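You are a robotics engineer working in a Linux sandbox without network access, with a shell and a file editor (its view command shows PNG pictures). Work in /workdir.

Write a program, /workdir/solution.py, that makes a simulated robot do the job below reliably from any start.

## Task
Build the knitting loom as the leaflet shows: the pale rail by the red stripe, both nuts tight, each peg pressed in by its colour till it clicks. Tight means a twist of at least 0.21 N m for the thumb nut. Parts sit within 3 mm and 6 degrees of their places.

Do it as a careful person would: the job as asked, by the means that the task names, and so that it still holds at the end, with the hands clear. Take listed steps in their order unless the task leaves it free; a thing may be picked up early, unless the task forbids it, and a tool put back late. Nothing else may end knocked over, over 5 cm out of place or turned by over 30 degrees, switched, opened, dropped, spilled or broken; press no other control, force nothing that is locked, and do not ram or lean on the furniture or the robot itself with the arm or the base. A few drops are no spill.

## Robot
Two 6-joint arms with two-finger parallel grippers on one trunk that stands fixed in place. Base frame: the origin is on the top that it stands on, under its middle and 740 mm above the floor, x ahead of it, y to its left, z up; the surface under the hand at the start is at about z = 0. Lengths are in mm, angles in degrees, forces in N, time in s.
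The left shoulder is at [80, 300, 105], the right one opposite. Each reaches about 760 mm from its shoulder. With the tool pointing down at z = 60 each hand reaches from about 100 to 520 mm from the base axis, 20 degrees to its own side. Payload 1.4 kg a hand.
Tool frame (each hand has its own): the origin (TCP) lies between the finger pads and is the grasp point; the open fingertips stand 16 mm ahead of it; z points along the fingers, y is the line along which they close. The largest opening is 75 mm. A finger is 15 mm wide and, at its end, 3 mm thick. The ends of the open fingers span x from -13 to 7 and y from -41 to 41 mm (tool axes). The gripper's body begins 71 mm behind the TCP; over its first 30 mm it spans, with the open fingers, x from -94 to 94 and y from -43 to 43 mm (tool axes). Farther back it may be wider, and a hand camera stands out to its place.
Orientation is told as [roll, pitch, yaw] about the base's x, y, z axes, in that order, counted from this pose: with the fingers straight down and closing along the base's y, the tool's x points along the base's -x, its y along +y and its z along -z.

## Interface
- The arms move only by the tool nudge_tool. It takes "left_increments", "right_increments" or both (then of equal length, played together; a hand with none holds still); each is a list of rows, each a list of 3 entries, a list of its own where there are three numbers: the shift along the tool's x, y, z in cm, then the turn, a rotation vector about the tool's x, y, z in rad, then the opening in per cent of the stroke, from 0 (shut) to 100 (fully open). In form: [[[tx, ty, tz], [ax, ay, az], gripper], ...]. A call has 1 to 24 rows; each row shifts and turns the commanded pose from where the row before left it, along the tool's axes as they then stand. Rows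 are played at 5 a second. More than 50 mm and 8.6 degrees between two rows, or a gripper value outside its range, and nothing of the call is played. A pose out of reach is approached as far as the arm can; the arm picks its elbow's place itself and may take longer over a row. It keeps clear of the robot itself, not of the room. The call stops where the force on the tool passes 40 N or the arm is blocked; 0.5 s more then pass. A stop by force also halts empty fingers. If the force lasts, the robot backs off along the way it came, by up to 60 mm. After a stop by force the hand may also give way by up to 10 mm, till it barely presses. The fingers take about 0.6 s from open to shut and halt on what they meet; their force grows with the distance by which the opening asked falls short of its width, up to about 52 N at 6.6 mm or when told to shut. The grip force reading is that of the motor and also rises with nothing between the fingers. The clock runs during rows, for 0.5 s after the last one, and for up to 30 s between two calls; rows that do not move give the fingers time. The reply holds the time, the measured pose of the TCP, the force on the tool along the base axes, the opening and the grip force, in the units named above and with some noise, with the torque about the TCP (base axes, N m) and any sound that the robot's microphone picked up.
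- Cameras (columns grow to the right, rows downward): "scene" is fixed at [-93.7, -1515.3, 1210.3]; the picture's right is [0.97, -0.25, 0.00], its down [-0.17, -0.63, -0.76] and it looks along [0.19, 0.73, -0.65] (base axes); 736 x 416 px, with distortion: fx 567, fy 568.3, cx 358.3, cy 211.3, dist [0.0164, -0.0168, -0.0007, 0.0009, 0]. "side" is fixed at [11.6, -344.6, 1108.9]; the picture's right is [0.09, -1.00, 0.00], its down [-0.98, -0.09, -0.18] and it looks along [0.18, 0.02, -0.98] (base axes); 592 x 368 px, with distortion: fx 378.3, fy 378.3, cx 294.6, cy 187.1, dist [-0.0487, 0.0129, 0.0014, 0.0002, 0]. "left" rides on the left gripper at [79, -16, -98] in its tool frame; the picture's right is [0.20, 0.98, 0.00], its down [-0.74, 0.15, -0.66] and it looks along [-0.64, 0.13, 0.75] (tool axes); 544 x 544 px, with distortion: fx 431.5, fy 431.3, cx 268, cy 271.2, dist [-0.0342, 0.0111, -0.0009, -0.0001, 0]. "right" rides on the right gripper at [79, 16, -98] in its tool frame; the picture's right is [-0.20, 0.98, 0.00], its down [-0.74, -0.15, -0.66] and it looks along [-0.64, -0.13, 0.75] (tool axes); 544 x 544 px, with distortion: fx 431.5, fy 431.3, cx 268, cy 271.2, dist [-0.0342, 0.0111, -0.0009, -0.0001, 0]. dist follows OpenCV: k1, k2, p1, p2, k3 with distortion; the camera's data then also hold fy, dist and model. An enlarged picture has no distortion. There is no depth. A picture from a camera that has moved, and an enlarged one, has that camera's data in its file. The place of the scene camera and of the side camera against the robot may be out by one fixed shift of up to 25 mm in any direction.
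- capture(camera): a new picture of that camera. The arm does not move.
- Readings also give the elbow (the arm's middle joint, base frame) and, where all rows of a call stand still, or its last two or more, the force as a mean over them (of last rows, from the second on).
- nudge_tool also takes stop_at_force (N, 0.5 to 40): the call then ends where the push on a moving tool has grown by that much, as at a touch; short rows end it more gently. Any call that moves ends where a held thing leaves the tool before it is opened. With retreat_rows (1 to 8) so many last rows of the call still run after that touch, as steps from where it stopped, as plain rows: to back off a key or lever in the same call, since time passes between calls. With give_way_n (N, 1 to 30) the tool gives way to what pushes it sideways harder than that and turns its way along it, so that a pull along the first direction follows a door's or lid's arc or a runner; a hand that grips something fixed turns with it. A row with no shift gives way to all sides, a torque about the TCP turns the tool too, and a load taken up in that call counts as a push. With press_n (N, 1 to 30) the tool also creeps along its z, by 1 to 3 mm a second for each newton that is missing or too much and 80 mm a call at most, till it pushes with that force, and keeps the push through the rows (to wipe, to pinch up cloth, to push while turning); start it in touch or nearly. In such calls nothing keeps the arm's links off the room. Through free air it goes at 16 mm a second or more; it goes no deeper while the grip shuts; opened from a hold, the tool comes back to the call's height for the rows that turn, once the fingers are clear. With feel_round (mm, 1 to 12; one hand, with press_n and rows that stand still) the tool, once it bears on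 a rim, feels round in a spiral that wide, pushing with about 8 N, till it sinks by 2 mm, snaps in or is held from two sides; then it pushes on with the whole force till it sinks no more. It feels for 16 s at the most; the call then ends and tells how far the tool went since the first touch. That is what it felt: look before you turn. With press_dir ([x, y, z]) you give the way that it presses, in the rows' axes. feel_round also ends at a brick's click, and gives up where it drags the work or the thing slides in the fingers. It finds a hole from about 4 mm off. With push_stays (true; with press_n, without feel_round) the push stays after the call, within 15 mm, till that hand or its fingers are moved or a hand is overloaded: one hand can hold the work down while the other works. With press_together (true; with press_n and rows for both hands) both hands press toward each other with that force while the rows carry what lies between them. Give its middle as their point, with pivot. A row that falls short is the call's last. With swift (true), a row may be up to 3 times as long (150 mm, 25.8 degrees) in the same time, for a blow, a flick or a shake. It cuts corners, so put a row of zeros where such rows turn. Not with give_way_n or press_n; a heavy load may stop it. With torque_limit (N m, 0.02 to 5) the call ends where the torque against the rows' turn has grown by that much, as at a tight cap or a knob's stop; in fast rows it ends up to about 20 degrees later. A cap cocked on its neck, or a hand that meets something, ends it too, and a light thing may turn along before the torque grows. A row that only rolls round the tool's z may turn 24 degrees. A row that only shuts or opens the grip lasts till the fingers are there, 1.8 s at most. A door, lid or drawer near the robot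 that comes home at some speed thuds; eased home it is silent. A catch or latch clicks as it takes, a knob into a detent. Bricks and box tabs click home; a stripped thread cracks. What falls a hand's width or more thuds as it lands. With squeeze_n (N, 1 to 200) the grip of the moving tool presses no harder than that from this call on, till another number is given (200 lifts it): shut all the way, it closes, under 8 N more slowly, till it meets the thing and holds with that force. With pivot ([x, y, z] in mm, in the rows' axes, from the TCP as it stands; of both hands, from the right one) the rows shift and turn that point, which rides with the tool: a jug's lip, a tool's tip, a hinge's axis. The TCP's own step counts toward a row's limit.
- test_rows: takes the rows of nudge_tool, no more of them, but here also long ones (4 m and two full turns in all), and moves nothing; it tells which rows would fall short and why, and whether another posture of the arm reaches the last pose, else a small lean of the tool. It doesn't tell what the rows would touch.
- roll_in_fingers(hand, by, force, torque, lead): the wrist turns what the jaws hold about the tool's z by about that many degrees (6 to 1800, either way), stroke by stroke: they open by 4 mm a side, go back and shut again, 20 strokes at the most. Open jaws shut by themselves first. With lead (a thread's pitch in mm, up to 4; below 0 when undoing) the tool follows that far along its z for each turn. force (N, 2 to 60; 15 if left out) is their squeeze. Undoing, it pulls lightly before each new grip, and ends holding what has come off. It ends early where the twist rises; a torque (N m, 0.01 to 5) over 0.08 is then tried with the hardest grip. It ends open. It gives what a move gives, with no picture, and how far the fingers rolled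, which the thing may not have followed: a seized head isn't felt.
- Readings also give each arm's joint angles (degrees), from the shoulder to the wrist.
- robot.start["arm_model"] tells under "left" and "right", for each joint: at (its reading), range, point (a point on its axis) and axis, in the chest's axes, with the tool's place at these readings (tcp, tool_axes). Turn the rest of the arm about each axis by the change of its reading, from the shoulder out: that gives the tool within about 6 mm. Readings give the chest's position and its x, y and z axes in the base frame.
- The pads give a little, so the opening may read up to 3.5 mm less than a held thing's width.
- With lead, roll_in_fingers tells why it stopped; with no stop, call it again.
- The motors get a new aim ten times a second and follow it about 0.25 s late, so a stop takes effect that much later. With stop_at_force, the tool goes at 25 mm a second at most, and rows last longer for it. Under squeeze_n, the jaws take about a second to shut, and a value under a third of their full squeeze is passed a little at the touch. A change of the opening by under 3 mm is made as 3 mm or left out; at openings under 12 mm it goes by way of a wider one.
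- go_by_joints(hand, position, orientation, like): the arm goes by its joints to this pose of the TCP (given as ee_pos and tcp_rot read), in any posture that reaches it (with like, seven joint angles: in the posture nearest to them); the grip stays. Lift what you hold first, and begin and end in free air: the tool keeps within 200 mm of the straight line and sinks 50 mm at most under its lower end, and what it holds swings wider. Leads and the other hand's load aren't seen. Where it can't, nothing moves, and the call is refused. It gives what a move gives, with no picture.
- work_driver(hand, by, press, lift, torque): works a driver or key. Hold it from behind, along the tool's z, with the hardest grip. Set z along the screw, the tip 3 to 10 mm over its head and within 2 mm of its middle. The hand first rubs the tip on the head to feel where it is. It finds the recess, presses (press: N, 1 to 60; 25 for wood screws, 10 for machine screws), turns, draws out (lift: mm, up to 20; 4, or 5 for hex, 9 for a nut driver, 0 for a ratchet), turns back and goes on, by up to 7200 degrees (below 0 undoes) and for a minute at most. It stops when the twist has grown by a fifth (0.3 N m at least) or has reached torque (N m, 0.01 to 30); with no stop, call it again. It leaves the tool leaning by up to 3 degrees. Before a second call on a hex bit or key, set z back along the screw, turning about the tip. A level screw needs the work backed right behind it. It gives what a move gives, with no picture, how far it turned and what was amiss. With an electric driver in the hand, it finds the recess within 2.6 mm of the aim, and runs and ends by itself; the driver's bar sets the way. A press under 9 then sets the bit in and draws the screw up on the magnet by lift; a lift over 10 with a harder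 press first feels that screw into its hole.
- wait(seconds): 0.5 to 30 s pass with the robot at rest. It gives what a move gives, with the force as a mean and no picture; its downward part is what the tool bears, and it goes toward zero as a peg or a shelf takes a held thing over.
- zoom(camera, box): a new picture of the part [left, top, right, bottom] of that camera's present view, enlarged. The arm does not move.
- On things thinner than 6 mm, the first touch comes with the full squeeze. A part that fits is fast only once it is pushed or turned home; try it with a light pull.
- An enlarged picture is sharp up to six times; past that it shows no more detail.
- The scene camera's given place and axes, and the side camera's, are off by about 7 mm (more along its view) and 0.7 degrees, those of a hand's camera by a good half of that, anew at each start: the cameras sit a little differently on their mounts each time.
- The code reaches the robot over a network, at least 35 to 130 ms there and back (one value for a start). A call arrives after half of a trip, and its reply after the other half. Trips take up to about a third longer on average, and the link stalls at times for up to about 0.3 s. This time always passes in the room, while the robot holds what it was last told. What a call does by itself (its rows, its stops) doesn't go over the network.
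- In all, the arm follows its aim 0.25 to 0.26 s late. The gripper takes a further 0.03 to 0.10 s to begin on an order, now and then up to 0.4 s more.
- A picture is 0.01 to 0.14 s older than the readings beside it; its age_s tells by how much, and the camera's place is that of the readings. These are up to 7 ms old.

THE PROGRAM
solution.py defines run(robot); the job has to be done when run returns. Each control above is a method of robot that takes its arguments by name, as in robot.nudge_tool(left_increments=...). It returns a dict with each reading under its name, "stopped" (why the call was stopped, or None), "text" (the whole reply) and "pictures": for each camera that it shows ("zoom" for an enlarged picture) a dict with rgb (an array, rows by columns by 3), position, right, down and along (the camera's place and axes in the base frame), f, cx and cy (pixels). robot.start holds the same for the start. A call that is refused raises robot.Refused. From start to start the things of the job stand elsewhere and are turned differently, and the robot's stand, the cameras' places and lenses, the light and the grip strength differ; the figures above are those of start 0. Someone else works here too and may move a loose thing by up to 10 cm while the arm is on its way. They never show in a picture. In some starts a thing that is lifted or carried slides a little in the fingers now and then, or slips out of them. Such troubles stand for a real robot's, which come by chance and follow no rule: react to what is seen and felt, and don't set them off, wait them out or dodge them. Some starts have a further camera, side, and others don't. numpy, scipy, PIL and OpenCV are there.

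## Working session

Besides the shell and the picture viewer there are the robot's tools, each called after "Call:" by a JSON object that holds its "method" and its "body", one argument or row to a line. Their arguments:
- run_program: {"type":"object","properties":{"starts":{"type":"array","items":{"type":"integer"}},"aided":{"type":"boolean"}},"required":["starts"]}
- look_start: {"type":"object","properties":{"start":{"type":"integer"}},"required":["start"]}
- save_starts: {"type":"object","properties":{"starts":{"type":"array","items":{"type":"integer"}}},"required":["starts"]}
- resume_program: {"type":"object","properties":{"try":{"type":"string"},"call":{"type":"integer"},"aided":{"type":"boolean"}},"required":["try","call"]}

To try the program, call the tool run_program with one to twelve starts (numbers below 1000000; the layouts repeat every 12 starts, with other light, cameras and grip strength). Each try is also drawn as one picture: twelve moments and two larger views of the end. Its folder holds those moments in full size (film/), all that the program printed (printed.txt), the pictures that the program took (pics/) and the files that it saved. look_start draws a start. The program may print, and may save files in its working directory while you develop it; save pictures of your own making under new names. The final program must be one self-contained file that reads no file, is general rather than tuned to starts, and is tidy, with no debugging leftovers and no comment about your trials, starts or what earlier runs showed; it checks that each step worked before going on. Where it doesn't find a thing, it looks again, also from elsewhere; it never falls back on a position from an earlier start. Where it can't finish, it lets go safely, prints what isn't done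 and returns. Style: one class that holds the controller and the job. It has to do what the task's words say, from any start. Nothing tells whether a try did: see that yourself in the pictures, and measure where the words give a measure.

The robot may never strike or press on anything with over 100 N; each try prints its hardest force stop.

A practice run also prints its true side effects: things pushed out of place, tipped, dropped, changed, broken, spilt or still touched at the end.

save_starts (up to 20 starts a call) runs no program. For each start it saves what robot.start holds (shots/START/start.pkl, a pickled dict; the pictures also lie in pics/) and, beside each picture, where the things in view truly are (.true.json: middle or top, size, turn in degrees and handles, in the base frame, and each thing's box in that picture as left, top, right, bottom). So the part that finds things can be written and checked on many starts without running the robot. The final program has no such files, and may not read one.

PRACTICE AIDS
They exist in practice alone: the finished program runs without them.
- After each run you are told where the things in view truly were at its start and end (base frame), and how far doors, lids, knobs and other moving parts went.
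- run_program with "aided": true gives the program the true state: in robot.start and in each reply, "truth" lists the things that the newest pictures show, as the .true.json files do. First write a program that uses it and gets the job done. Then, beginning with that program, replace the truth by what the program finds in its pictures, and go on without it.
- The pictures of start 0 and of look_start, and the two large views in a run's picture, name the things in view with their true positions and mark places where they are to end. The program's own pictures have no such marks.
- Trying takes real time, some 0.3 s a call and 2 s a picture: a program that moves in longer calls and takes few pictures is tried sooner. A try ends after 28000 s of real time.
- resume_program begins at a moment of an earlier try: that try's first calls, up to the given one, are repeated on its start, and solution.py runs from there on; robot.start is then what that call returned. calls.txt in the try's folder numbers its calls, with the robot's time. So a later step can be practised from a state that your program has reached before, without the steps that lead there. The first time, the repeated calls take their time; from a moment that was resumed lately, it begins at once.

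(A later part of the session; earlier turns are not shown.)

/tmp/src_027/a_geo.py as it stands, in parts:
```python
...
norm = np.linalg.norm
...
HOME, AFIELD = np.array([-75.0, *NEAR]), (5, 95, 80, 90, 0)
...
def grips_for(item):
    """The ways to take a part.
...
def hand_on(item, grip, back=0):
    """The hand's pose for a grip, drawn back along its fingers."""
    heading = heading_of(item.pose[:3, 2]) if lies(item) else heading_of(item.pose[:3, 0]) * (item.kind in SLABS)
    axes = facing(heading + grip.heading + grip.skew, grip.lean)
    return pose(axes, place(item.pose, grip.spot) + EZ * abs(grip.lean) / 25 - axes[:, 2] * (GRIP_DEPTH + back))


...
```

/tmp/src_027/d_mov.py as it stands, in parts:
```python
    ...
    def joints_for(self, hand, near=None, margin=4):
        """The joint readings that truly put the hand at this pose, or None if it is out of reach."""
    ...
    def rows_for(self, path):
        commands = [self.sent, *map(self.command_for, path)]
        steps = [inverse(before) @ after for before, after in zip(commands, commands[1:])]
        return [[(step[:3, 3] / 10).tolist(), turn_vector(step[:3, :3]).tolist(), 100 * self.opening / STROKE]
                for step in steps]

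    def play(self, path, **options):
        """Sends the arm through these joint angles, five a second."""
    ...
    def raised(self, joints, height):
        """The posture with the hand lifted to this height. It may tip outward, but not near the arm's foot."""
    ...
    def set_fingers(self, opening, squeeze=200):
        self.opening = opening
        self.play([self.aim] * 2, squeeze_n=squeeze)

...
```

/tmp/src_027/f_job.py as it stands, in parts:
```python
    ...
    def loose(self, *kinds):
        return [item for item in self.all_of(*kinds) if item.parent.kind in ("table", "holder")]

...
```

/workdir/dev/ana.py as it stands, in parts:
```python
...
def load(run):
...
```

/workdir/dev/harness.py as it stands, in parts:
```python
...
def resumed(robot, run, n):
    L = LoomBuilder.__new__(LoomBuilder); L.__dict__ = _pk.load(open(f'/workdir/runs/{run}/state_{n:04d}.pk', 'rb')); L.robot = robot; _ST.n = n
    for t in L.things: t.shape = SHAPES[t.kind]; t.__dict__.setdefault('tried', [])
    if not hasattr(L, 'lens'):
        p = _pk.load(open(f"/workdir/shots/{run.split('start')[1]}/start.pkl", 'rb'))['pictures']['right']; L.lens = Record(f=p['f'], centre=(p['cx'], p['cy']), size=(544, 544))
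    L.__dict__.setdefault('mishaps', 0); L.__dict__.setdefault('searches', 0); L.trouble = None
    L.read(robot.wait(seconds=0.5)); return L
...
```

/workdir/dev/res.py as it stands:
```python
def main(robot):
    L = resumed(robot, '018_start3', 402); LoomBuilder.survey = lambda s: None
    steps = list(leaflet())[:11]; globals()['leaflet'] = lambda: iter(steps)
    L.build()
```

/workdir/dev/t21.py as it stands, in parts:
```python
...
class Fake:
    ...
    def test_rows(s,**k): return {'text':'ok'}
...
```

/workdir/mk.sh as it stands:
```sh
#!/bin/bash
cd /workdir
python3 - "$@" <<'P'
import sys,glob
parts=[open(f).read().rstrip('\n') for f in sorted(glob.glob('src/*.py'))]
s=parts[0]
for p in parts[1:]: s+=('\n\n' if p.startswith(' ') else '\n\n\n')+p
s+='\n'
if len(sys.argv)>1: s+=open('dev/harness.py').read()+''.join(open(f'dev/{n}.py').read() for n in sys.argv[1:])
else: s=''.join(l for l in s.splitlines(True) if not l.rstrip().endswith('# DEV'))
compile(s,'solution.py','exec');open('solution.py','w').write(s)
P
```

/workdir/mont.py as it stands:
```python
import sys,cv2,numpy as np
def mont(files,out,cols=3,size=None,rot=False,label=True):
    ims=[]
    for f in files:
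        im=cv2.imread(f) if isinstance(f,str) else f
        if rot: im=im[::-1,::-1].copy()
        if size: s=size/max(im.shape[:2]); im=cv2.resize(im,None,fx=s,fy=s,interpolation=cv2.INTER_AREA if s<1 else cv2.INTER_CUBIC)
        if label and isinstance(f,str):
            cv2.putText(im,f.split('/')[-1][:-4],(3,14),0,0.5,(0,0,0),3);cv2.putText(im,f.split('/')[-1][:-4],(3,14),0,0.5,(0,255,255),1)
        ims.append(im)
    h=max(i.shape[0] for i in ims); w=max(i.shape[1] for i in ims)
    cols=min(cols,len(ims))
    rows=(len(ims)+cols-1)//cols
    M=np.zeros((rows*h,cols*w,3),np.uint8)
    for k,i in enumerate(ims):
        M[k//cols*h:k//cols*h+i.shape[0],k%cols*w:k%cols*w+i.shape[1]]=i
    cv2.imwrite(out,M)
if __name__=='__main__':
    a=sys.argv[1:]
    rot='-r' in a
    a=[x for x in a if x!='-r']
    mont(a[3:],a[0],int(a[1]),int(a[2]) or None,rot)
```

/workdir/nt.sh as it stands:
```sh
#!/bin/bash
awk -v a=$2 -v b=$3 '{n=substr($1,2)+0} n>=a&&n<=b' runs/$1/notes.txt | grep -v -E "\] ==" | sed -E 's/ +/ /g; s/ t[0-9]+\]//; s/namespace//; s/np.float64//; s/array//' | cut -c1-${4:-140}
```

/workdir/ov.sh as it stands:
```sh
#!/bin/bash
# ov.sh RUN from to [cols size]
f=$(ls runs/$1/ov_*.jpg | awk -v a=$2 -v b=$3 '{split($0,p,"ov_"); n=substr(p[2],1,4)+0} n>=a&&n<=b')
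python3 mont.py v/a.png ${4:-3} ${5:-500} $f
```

View /workdir/v/a.png

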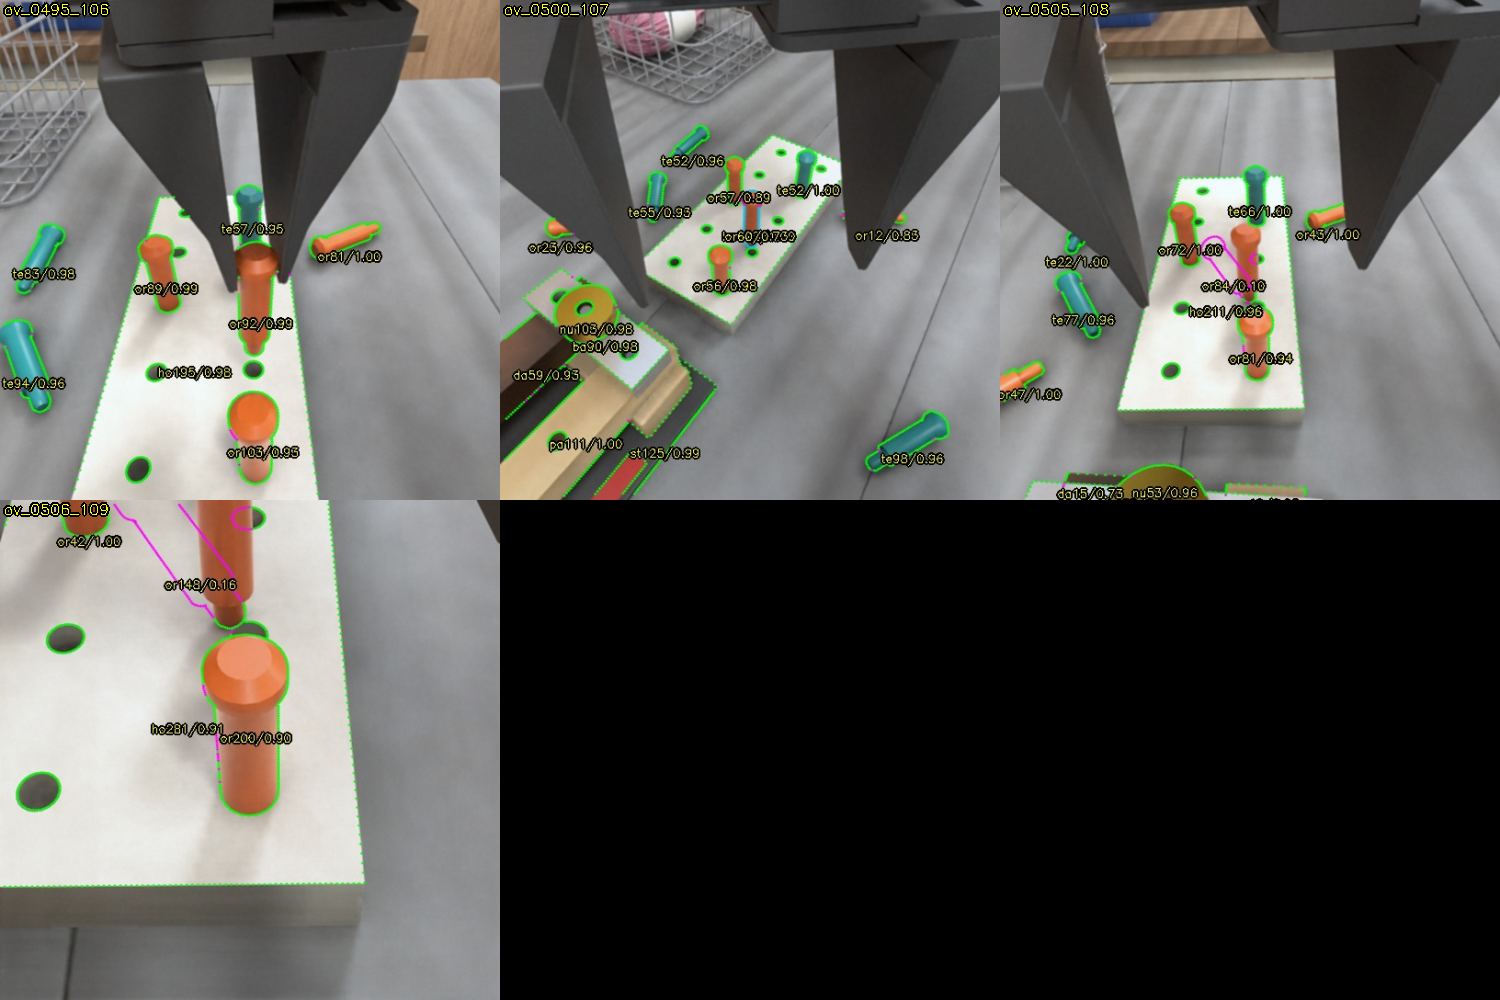

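```bash
cd /workdir && cat > dev/slips.py <<'E'
import pickle,glob,re,numpy as np
for d in sorted(glob.glob('/workdir/runs/0[12]*_start*')):
    try: log=pickle.load(open(d+'/log.pkl','rb'))
    except Exception: continue
    for i,(n,k,r) in enumerate(log):
        if 'left the tool' in (r.get('stopped') or ''):
            p=np.array(r['right_ee_pos']);out=[]
            for j in (i-1,i,i+2,i+4):
                T=log[min(j,len(log)-1)][2].get('truth') or []
                T=[t for t in T if 'stand' not in t['name']]
                if T:
                    t=min(T,key=lambda t:np.linalg.norm((np.array(t['centre'])-p)[:2]));out.append((t['name'][:6],[int(x) for x in t['centre']],t['tilt']))
            print(d[-12:],i+1,r['stopped'][11:18],p.round(),out)
E
python3 dev/slips.py; ./nt.sh 027_start148 1020 1260 190 | grep -v " sw \| press \| in "
```

```text
[1030 !! nudge_tool ['heard: snap']
[1034 left teal True True [-0.13 0.07 2.32 -0.31 -0.25 -0. ]
[1034 STEP peg 5 of the pale rail
[1040 pick orange [ 142.45 -387.46 6.82] 6.6 (spot=(0, 0, 28.0), heading=270, skew=0, lean=-15, width=56, cost=1.5, direct=False, opening=70)
[1047 pick orange [ 142.45 -387.46 6.82] 8.25 (spot=([ 0., 0., 51.]), heading=0, skew=18, lean=0, width=16, cost=(3.0), direct=True, opening=30)
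[1057 at grip [ 0.26 0.09 -0.17 0.04 0.05 0.02] [0.8, 1.1, 1.0]
[1058 TROUBLE the fingers missed a orange part
[1065 pick orange [ 142.53 -387.44 6.8 ] 8.24 (spot=([ 0., 0., 34.]), heading=0, skew=18, lean=0, width=12.5, cost=(3.0), direct=False, opening=26.5)
[1067 surprise orange table 28.41 143 0.99 [-0.11 1.02 -0.2 0.01 0.01 0.24]
[1075 at grip [-0.59 -0.82 0.07 -0.15 0.11 0.09] [0.6, 0.9, 1.8]
[1080 pick orange [ 142.32 -386.17 6.79] 7.43 (spot=([ 0., 0., 51.]), heading=0, skew=18, lean=0, width=16, cost=(3.0), direct=True, opening=30)
[1083 TROUBLE a orange part has moved
[1143 pick orange [ 142.44 -388.9 6.84] 19.26 (spot=([ 0., 0., 51.]), heading=0, skew=0, lean=0, width=16, cost=(0.0), direct=True, opening=30)
[1154 at grip [ 1.23 -0.82 0.57 -0.02 -0.23 -0.07] [-0.2, -1.3, 4.1]
[1155 TROUBLE the fingers missed a orange part
[1162 pick orange [ 142.48 -388.99 6.79] 5.4 (spot=([ 0., 0., 34.]), heading=0, skew=0, lean=0, width=12.5, cost=(0.0), direct=False, opening=26.5)
[1165 TROUBLE a orange part has moved
[1213 pick orange [ 141.51 -391.32 6.84] 19.97 (spot=([ 0., 0., 51.]), heading=0, skew=18, lean=0, width=16, cost=(3.0), direct=True, opening=30)
[1224 at grip [ 0.66 0.38 1.82 0.11 -0.1 0.07] [-2.5, 0.6, 8.9]
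[1236 pick orange [ 141.64 -391.25 6.79] 6.57 (spot=(0, 0, 28.0), heading=270, skew=0, lean=-15, width=56, cost=1.5, direct=False, opening=70)
[1241 !! nudge_tool ["right hand out of reach, approached as far as the arm can: row 1 (row 1: the arm would meet the robot's body; short by 11.0 mm and 3.0 degrees)"]
[1241 TROUBLE the arm fell short of a poseTraceback (most recent call last):
  File "/workdir/dev/slips.py", line 5, in <module>
    for i,(n,k,r) in enumerate(log):
          ^^^^^^^
ValueError: too many values to unpack (expected 3)
```

```bash
cd /workdir && ./nt.sh 027_start155 395 440 330| grep -v " sw \| press \| in "; ./nt.sh 027_start147 84 140 200;  ./ov.sh 027_start151 0 48 6 330
```

```text
[398 left bar True True [-0.35 -0.48 0.07 -0.03 -0.2 -0.1 ]
[398 STEP left thumb nut
[404 pick nut [ 57.66 142.99 7.5 ] 0.39 (spot=([ 0., 0., 12.]), heading=20, skew=0, lean=0, width=29.5, cost=(0.0), direct=True, opening=43.5)
[413 !! nudge_tool ["right hand out of reach, approached as far as the arm can: row 3 (row 3: the arm would meet the robot's body; short by 5.0 mm and 0.0 degrees)"]
[413 TROUBLE the arm fell short of a pose
[414 !! nudge_tool ["right hand out of reach, approached as far as the arm can: row 1 (row 1: the arm would meet the robot's body; short by 3.0 mm and 0.0 degrees)"]
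[414 TROUBLE the arm fell short of a pose
[425 pick nut [ 57.83 142.9 7.52] 1.16 (spot=([ 0., 0., 12.]), heading=200, skew=0, lean=0, width=29.5, cost=(0.0), direct=True, opening=43.5)
[438 at grip [-0.31 0.03 1.98 0.14 0.13 -0.16] [-0.1, -0.8, 2.8]
[86 left pale True True [ 0.11 -0.33 0.8 0.28 -0.26 0.01]
[86 STEP dark rail
[93 pick dark [ 471.53 -134.14 10.98] 2.37 (spot=(0, 0, 9.5), heading=180, skew=0, lean=0, width=26, cost=0.0, direct=True, opening=40)
[96 TROUBLE a dark part has moved
[107 pick dark [ 448.37 -188.44 11. ] 1.41 (spot=(0, 0, 9.5), heading=180, skew=0, lean=0, width=26, cost=0.0, direct=True, opening=40)
[109 TWIN dark 257 0.44 246 0.73
[109 surprise dark table 18.03 246 0.73 [ -4.95 -12.29 0.76 -0.28 0.11 0.16]
[110 TROUBLE a dark part has moved
[120 pick dark [ 446.27 -159.51 11.02] 0.37 (spot=(0, 0, 9.5), heading=180, skew=0, lean=0, width=26, cost=0.0, direct=True, opening=40)
[122 TWIN dark 398 0.74 401 0.96
[123 TROUBLE a dark part has moved
[134 pick dark [ 442.93 -198.71 10.99] 0.43 (spot=(0, 0, 9.5), heading=180, skew=0, lean=0, width=26, cost=0.0, direct=True, opening=40)
```

View /workdir/v/a.png

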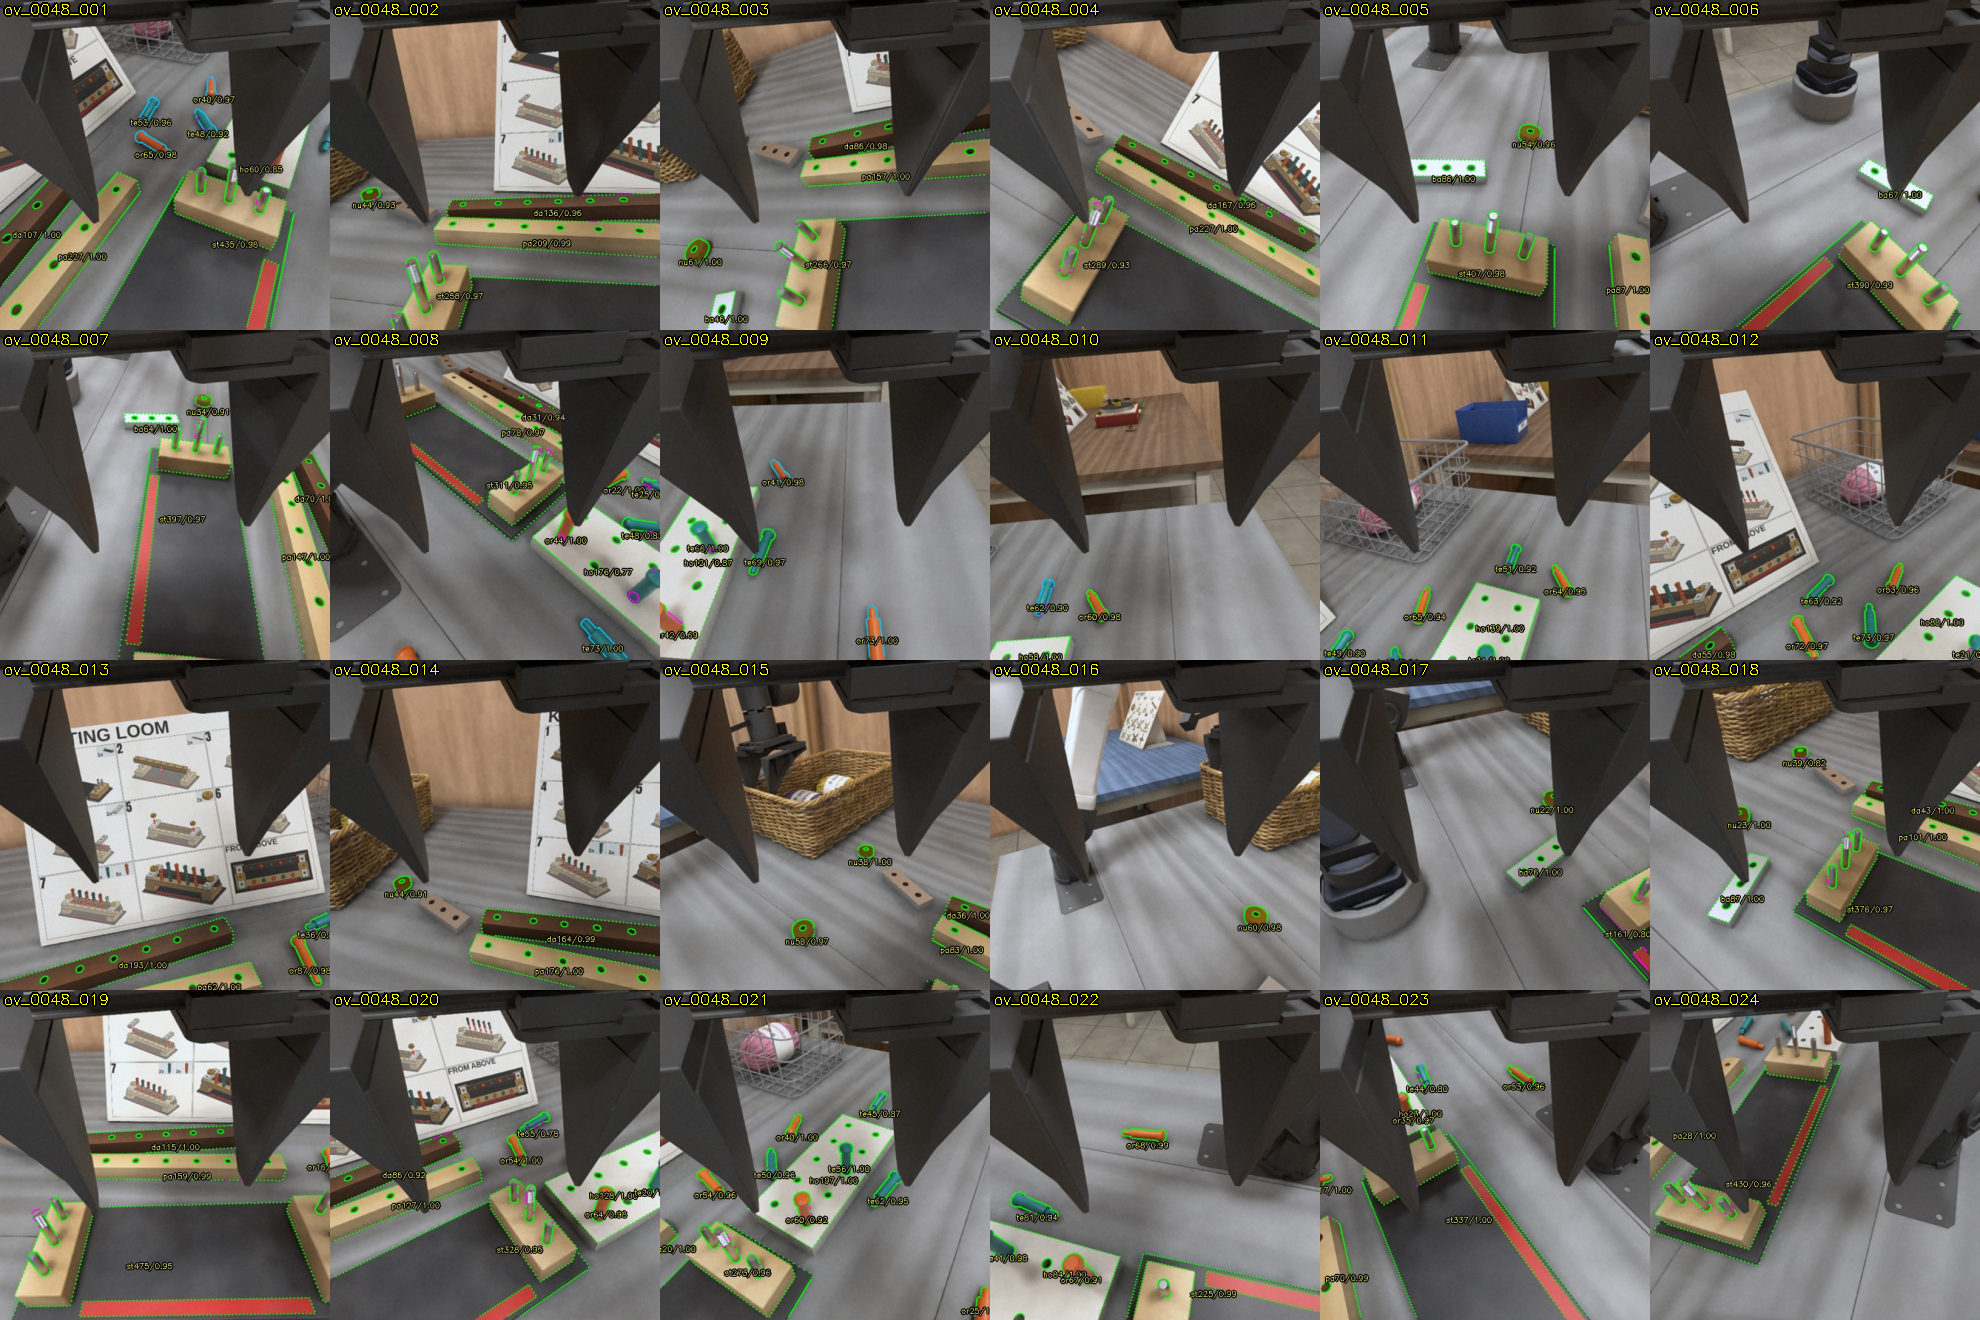

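```bash
cd /workdir && sed -i 's/    for i,(n,k,r) in enumerate(log):/    for i,(n,k,r) in enumerate(log if log and len(log[0])==3 else []):/' dev/slips.py && python3 dev/slips.py; python3 - <<'E'
import pickle
log=pickle.load(open('/workdir/runs/027_start148/log.pkl','rb'))
for i in [1040,1041,1042,1056,1057,1058,1059,1074,1075,1076,1077,1154,1155,1224,1225,1226,1240,1241]+list(range(1250,1275)):
    n,k,r=log[i-1]
    if 'right_ee_pos' in r: print(i,n,len(k.get('right_increments',[])),r['right_ee_pos'],r['right_tcp_rot'],r['right_force'],r['right_width'],r['right_gripper_force'],r['right_joint angles'],(r['stopped'] or '')[:60])
E
./nt.sh 027_start148 1240 1300 190 | grep -v " sw \| press \| in "; ./ov.sh 027_start148 1047 1084 3 500
```

```text
s/015_start6 74 row 10  [ 289. -130.   88.] [('thumb ', [276, -120, 77], 0), ('thumb ', [276, -120, 77], 0), ('thumb ', [276, -120, 77], 0), ('thumb ', [276, -120, 77], 0)]
s/018_start3 683 row 3 ( [ 286. -193.   83.] [('orange', [286, -231, 78], 44), ('orange', [276, -231, 16], 82), ('orange', [290, -230, 14], 87), ('orange', [290, -230, 14], 87)]
s/018_start7 539 row 3 ( [ 318. -342.   76.] [('teal l', [315, -342, 27], 51), ('teal l', [322, -303, 13], 90), ('teal l', [322, -303, 13], 90), ('teal l', [322, -303, 13], 90)]
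023_start128 363 row 3 ( [192.  84.  56.] [('clamp ', [280, -69, 63], 0), ('clamp ', [280, -69, 63], 0), ('clamp ', [280, -69, 63], 0), ('clamp ', [280, -69, 63], 0)]
023_start130 344 row 6 ( [169.  68.  52.] [('clamp ', [279, -20, 63], 0), ('clamp ', [279, -20, 63], 0), ('clamp ', [279, -20, 63], 0), ('clamp ', [279, -20, 63], 0)]
025_start138 70 row 1 ( [ 382. -167.   44.] [('pale r', [379, -164, 11], 0), ('pale r', [379, -164, 11], 0), ('pale r', [379, -164, 11], 0), ('pale r', [379, -164, 11], 0)]
025_start140 159 row 5 ( [260.  22. 140.] [('clamp ', [265, 15, 36], 0), ('clamp ', [268, 26, 7], 0), ('clamp ', [268, 26, 7], 0), ('clamp ', [268, 26, 7], 0)]
027_start144 496 row 5 ( [ 258. -502.  160.] [('orange', [241, -505, 65], 2), ('orange', [247, -513, 46], 1), ('orange', [248, -514, 46], 1), ('orange', [248, -513, 46], 0)]
027_start154 106 row 4 ( [ 393. -153.   82.] [('dark r', [478, -195, 38], 0), ('dark r', [466, -187, 11], 0), ('dark r', [466, -187, 11], 0), ('dark r', [466, -187, 11], 0)]
027_start155 175 row 5 ( [ 329. -138.  101.] [('pale r', [251, -151, 45], 0), ('dark r', [391, -134, 11], 0), ('dark r', [391, -134, 11], 0), ('dark r', [391, -134, 11], 0)]
1041 nudge_tool 22 [136.0, -401.5, 81.8] [-5.0, 15.7, -95.9] [0.0, -0.4, -2.8] 75.0 0.1 [-66.7, -7.9, 0.0, 126.9, 77.2, 86.9, 28.0] stopped in row 22 (right hand): the arm was blocked (arm nea
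1042 nudge_tool 3 [135.3, -400.3, 82.5] [-5.2, 16.0, -95.9] [0.0, 0.8, -2.7] 75.0 0.0 [-66.7, -7.9, 0.0, 126.9, 77.6, 86.9, 28.0] 
1056 nudge_tool 3 [152.5, -387.5, 23.7] [0.5, 4.7, 13.0] [-0.5, 0.2, 1.6] 29.7 0.1 [-27.0, -17.9, 0.0, 144.2, 57.6, 92.7, -39.9] 
1057 nudge_tool 1 [152.5, -387.8, 19.3] [0.5, 4.7, 12.8] [0.8, 1.1, 1.0] 29.7 0.1 [-27.2, -17.3, 0.0, 144.8, 56.3, 92.7, -39.9] 
1058 nudge_tool 2 [152.0, -385.0, 18.4] [1.1, 4.5, 12.7] [1.6, 1.2, 5.2] 20.1 59.8 [-27.1, -17.4, 0.0, 145.0, 56.5, 92.0, -39.7] 
1059 nudge_tool 3 [151.9, -385.0, 18.4] [1.1, 4.5, 12.7] [1.0, 1.5, 3.9] 20.1 59.7 [-27.1, -17.4, 0.0, 145.0, 56.5, 92.0, -39.6] 
1074 nudge_tool 3 [134.5, -386.1, 23.5] [0.6, 4.7, 13.6] [1.9, 1.0, 1.9] 26.1 0.1 [-29.6, -22.3, 0.0, 147.0, 59.3, 92.8, -43.1] 
1075 nudge_tool 1 [134.5, -386.3, 18.9] [0.6, 4.8, 13.5] [0.6, 0.9, 1.8] 26.1 0.1 [-29.7, -21.7, 0.0, 147.8, 57.8, 92.8, -43.1] 
1076 nudge_tool 2 [132.7, -386.7, 19.9] [0.4, 5.4, 13.9] [-2.9, 0.0, 1.9] 11.1 60.1 [-29.4, -21.8, 0.0, 147.8, 58.3, 93.4, -43.2] stopped in row 1 (right hand): the force on the tool passed 
1077 nudge_tool 3 [132.5, -387.0, 19.8] [0.5, 5.5, 13.7] [1.3, -1.3, 5.6] 11.1 60.4 [-29.7, -21.6, 0.0, 147.7, 58.3, 93.4, -43.2] 
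1154 nudge_tool 1 [152.4, -383.1, 20.0] [0.4, 4.4, 14.2] [-0.2, -1.3, 4.1] 30.6 0.7 [-25.5, -18.5, 0.0, 145.4, 56.7, 92.5, -39.6] 
1155 nudge_tool 2 [153.9, -385.9, 18.8] [-0.8, 4.3, 13.3] [3.2, -1.3, -0.5] 20.4 59.9 [-25.5, -18.4, 0.0, 145.6, 55.6, 93.3, -38.8] 
1224 nudge_tool 1 [151.6, -389.1, 21.2] [1.0, 4.5, 18.7] [-2.5, 0.6, 8.9] 29.7 0.0 [-26.6, -18.3, 0.0, 145.1, 57.1, 92.5, -45.2] 
1225 nudge_tool 2 [155.3, -393.5, 21.4] [-0.8, 3.9, 18.2] [-1.7, -0.3, 4.1] 14.4 59.9 [-26.8, -18.9, 0.0, 145.2, 56.0, 93.3, -44.9] stopped in row 1 (right hand): the force on the tool passed 
1226 nudge_tool 3 [155.1, -393.7, 21.4] [-0.8, 3.9, 18.1] [-0.1, -1.0, 4.7] 14.4 60.2 [-26.9, -18.9, 0.0, 145.2, 55.9, 93.3, -44.9] 
1240 nudge_tool 2 [133.5, -400.6, 67.9] [-5.7, 17.2, -90.1] [-1.9, 1.6, 0.0] 69.9 0.1 [-64.9, -5.1, 0.0, 128.4, 74.6, 87.9, 24.0] 
1241 nudge_tool 3 [133.5, -400.6, 67.9] [-5.7, 17.2, -90.1] [-0.9, 2.4, -0.1] 69.9 0.1 [-64.9, -5.1, 0.0, 128.4, 74.6, 87.9, 24.0] 
[1241 !! nudge_tool ["right hand out of reach, approached as far as the arm can: row 1 (row 1: the arm would meet the robot's body; short by 11.0 mm and 3.0 degrees)"]
[1241 TROUBLE the arm fell short of a pose
[1289 pick orange [ 141.84 -395.16 6.87] 24.73 (spot=([ 0., 0., 51.]), heading=0, skew=18, lean=0, width=16, cost=(3.0), direct=True, opening=30)
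[1300 at grip [ 0.47 0.39 1.45 -0.15 -0.24 0.01] [-2.9, -4.7, 9.9]
```

View /workdir/v/a.png

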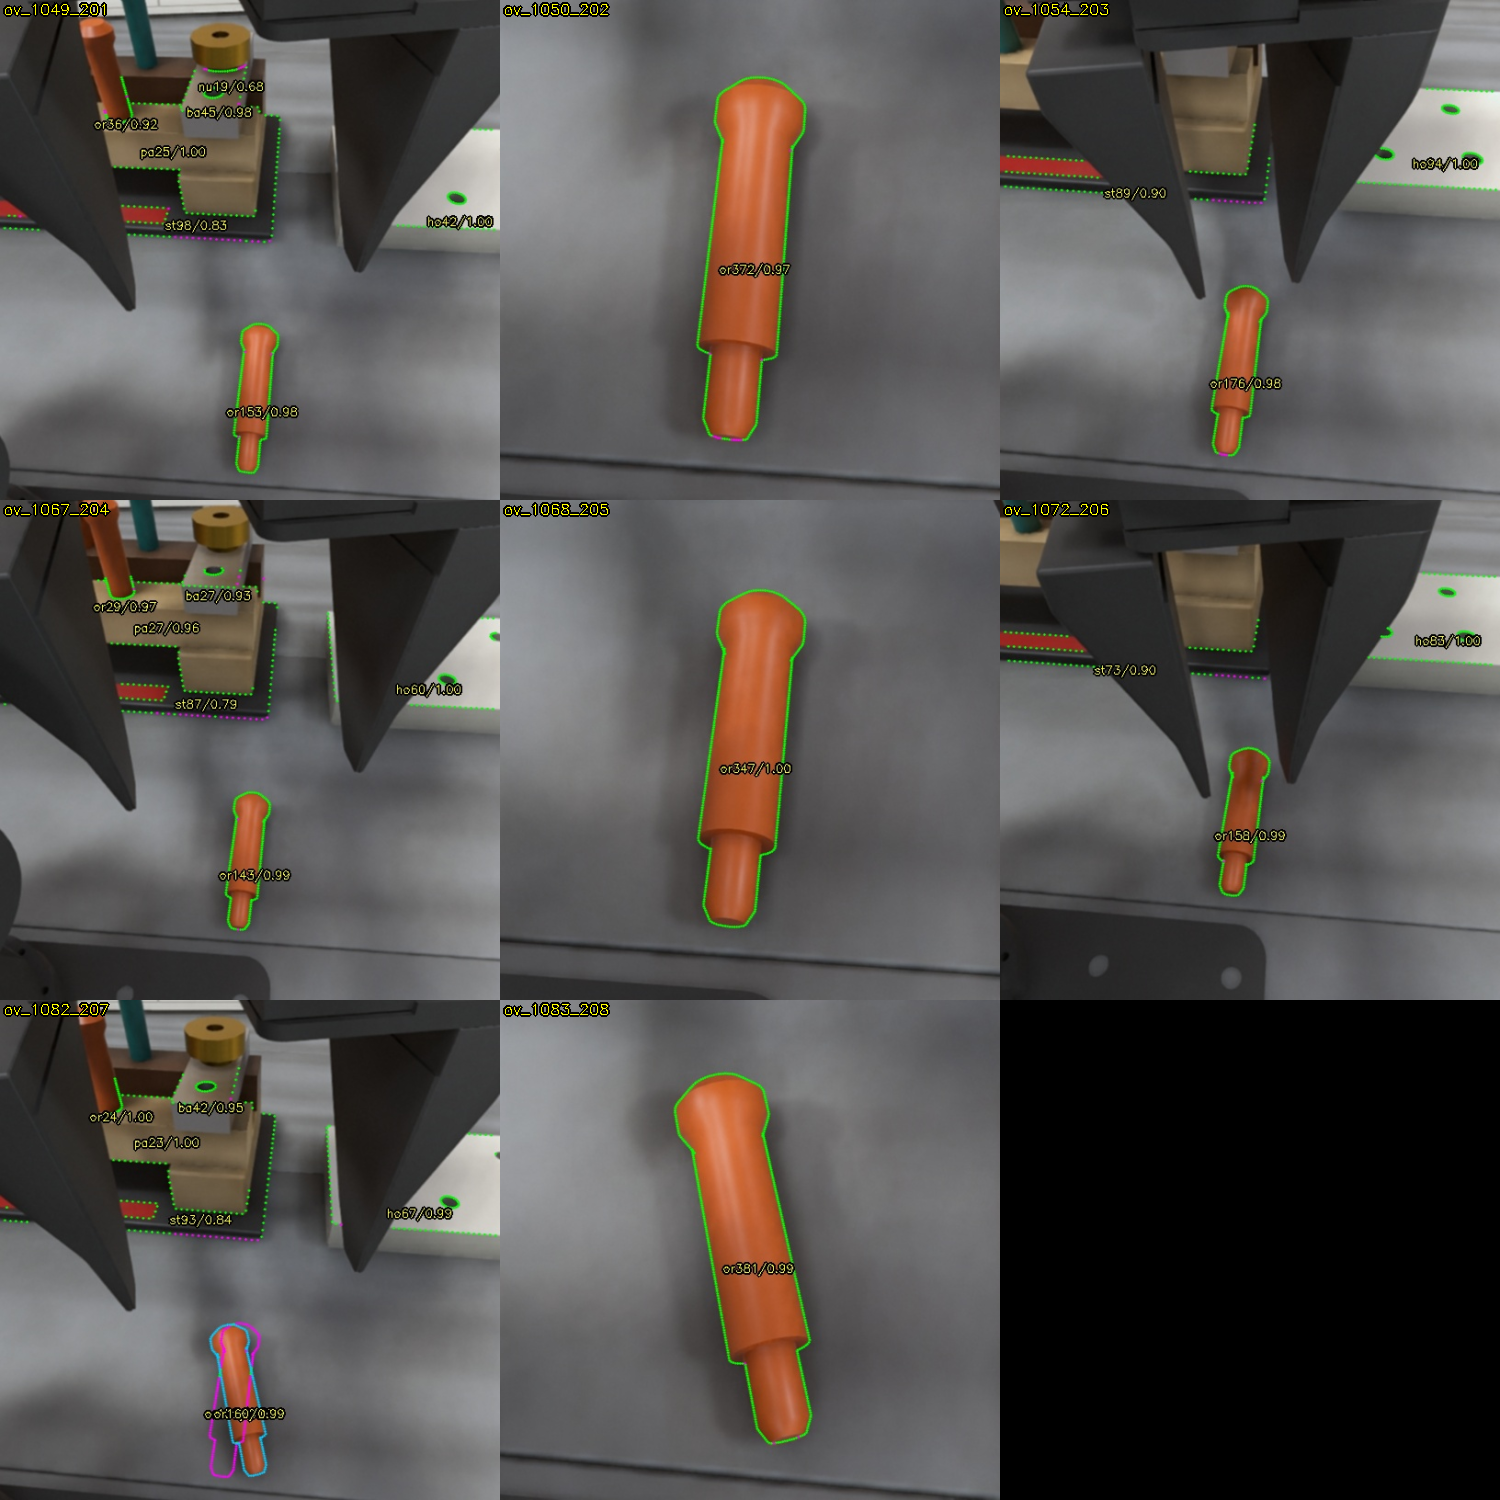

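```bash
cd /workdir && cat res.sh; cat dev/x9.py | head -20; cat > dev/x10.py <<'E'
def main(robot):
    L = resumed(robot, '027_start148', 1034)
    item = L.loose('orange')[0]
    g = [g for g in grips_for(item) if g.heading == 270 and g.lean == -15 and g.spot[1] == 0][0]
    def probe(op):
        out = []
        for back in (50, 20, -3):
            goal = L.joints_for(hand_on(item, g, back), margin=0)
            way = np.linspace(np.r_[np.clip(L.aim[0], -70, 70), AFIELD], np.r_[np.clip(goal[0], -70, 70), AFIELD], 4)
            rows = L.rows_for([*way, L.raised(goal, 130), goal])
            for r in rows: r[2] = op
            out.append(robot.test_rows(right_increments=rows)['text'][-75:])
        print(round(L.width), op, out)
    for op in (0, 35, 100): probe(op)
    L.set_fingers(75); L.play([L.aim] * 3)
    for op in (0, 35, 100): probe(op)
E
./mk.sh x10
```

```text
#!/bin/bash
# res.sh RUN CALL [number of steps]
cat > /workdir/dev/res.py <<P
def main(robot):
    L = resumed(robot, '$1', $2); LoomBuilder.survey = lambda s: None
    steps = list(leaflet())[:${3:-16}]; globals()['leaflet'] = lambda: iter(steps)
    L.build()
P
/workdir/mk.sh res
def main(robot):
    L = LoomBuilder(robot); L.survey(); F = L.arm.points[0] * (1, 1, 0)
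    G = list(finished_loom(L.all_of('stand')[0]))
    for t in L.loose('bar', 'nut', *PEGS):
        a, b = L.best_grip([t], L.obstacles()), L.best_grip([t], L.obstacles() + G)
        d = lambda c: f'{c.risk:.1f} z{c.grip.spot[2]:.0f} h{c.grip.heading}{c.grip.skew:+} l{c.grip.lean} {L.joints_for(hand_on(t, c.grip)).astype(int)}' if c.grip else 'none'
        if b.risk > 7 or norm(middle_of(t) - F) < 150: print(t.kind, middle_of(t)[:2].round(), d(a), '|', d(b))
```

Call:
{"method": "resume_program", "body": {
  "try": "027_start148",
  "call": 1034
}}

```text
start 148: the program ran to its end; ended at 1142 s after 21 calls; force stops 0; side effects: none; picture: runs/028_start148/film.png
truly, at the start (base frame, mm): knitting loom stand middle [280.0, -235.0, 41.0], turned -91.0 degrees; pale rail middle [390.0, -250.0, 11.0], turned -90.0 degrees; dark rail middle [446.0, -237.0, 11.0], turned -93.0 degrees; clamp bar middle [283.0, 21.0, 7.0], turned -72.0 degrees; clamp bar middle [111.0, -102.0, 7.0], turned 21.0 degrees; orange loom peg middle [131.0, -389.0, 7.0], turned 178.0 degrees; teal loom peg middle [420.0, -463.0, 7.0], turned -57.0 degrees; orange loom peg middle [149.0, -479.0, 7.0], turned 164.0 degrees; teal loom peg middle [282.0, -577.0, 34.0], turned 89.0 degrees; orange loom peg middle [130.0, -711.0, 7.0], turned 164.0 degrees; teal loom peg middle [238.0, -534.0, 34.0], turned 89.0 degrees; orange loom peg middle [337.0, -437.0, 7.0], turned -89.0 degrees; teal loom peg middle [339.0, -696.0, 7.0], turned -159.0 degrees; orange loom peg middle [283.0, -535.0, 34.0], turned 89.0 degrees; teal loom peg middle [155.0, -609.0, 7.0], turned 83.0 degrees; thumb nut middle [149.0, 85.0, 8.0], turned -37.0 degrees
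truly, at the end (base frame, mm): knitting loom stand middle [280.0, -235.0, 41.0], turned -91.0 degrees; pale rail middle [252.0, -234.0, 45.0], turned -91.0 degrees; dark rail middle [308.0, -235.0, 45.0], turned -91.0 degrees; clamp bar middle [282.0, -106.0, 63.0], turned -91.0 degrees; clamp bar middle [277.0, -364.0, 63.0], turned -91.0 degrees; orange loom peg middle [131.0, -389.0, 7.0], turned 178.0 degrees; teal loom peg middle [251.0, -274.0, 73.0], turned 163.0 degrees; orange loom peg middle [250.0, -314.0, 72.0], turned -161.0 degrees; teal loom peg middle [308.0, -235.0, 72.0], turned 169.0 degrees; orange loom peg middle [252.0, -234.0, 72.0], turned -159.0 degrees; teal loom peg middle [306.0, -315.0, 73.0], turned 150.0 degrees; orange loom peg middle [309.0, -195.0, 73.0], turned -34.0 degrees; teal loom peg middle [253.0, -194.0, 73.0], turned -178.0 degrees; orange loom peg middle [307.0, -275.0, 73.0], turned 150.0 degrees; teal loom peg middle [310.0, -156.0, 72.0], turned -158.0 degrees; thumb nut middle [283.0, -105.0, 77.0], turned -112.0 degrees
26 0 ['every row is in reach', 'every row is in reach', 'every row is in reach']
26 35 ['every row is in reach', 'every row is in reach', 'every row is in reach']
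26 100 ['every row is in reach', 'every row is in reach', 'every row is in reach']
75 0 ['every row is in reach', ' 32.0 mm and 2.0 degrees; no clear posture reaches the last pose from here)', ' 55.0 mm and 3.0 degrees; no clear posture reaches the last pose from here)']
75 35 ['every row is in reach', ' 32.0 mm and 2.0 degrees; no clear posture reaches the last pose from here)', ' 55.0 mm and 3.0 degrees; no clear posture reaches the last pose from here)']
75 100 ['every row is in reach', ' 32.0 mm and 2.0 degrees; no clear posture reaches the last pose from here)', ' 55.0 mm and 3.0 degrees; no clear posture reaches the last pose from here)']
```

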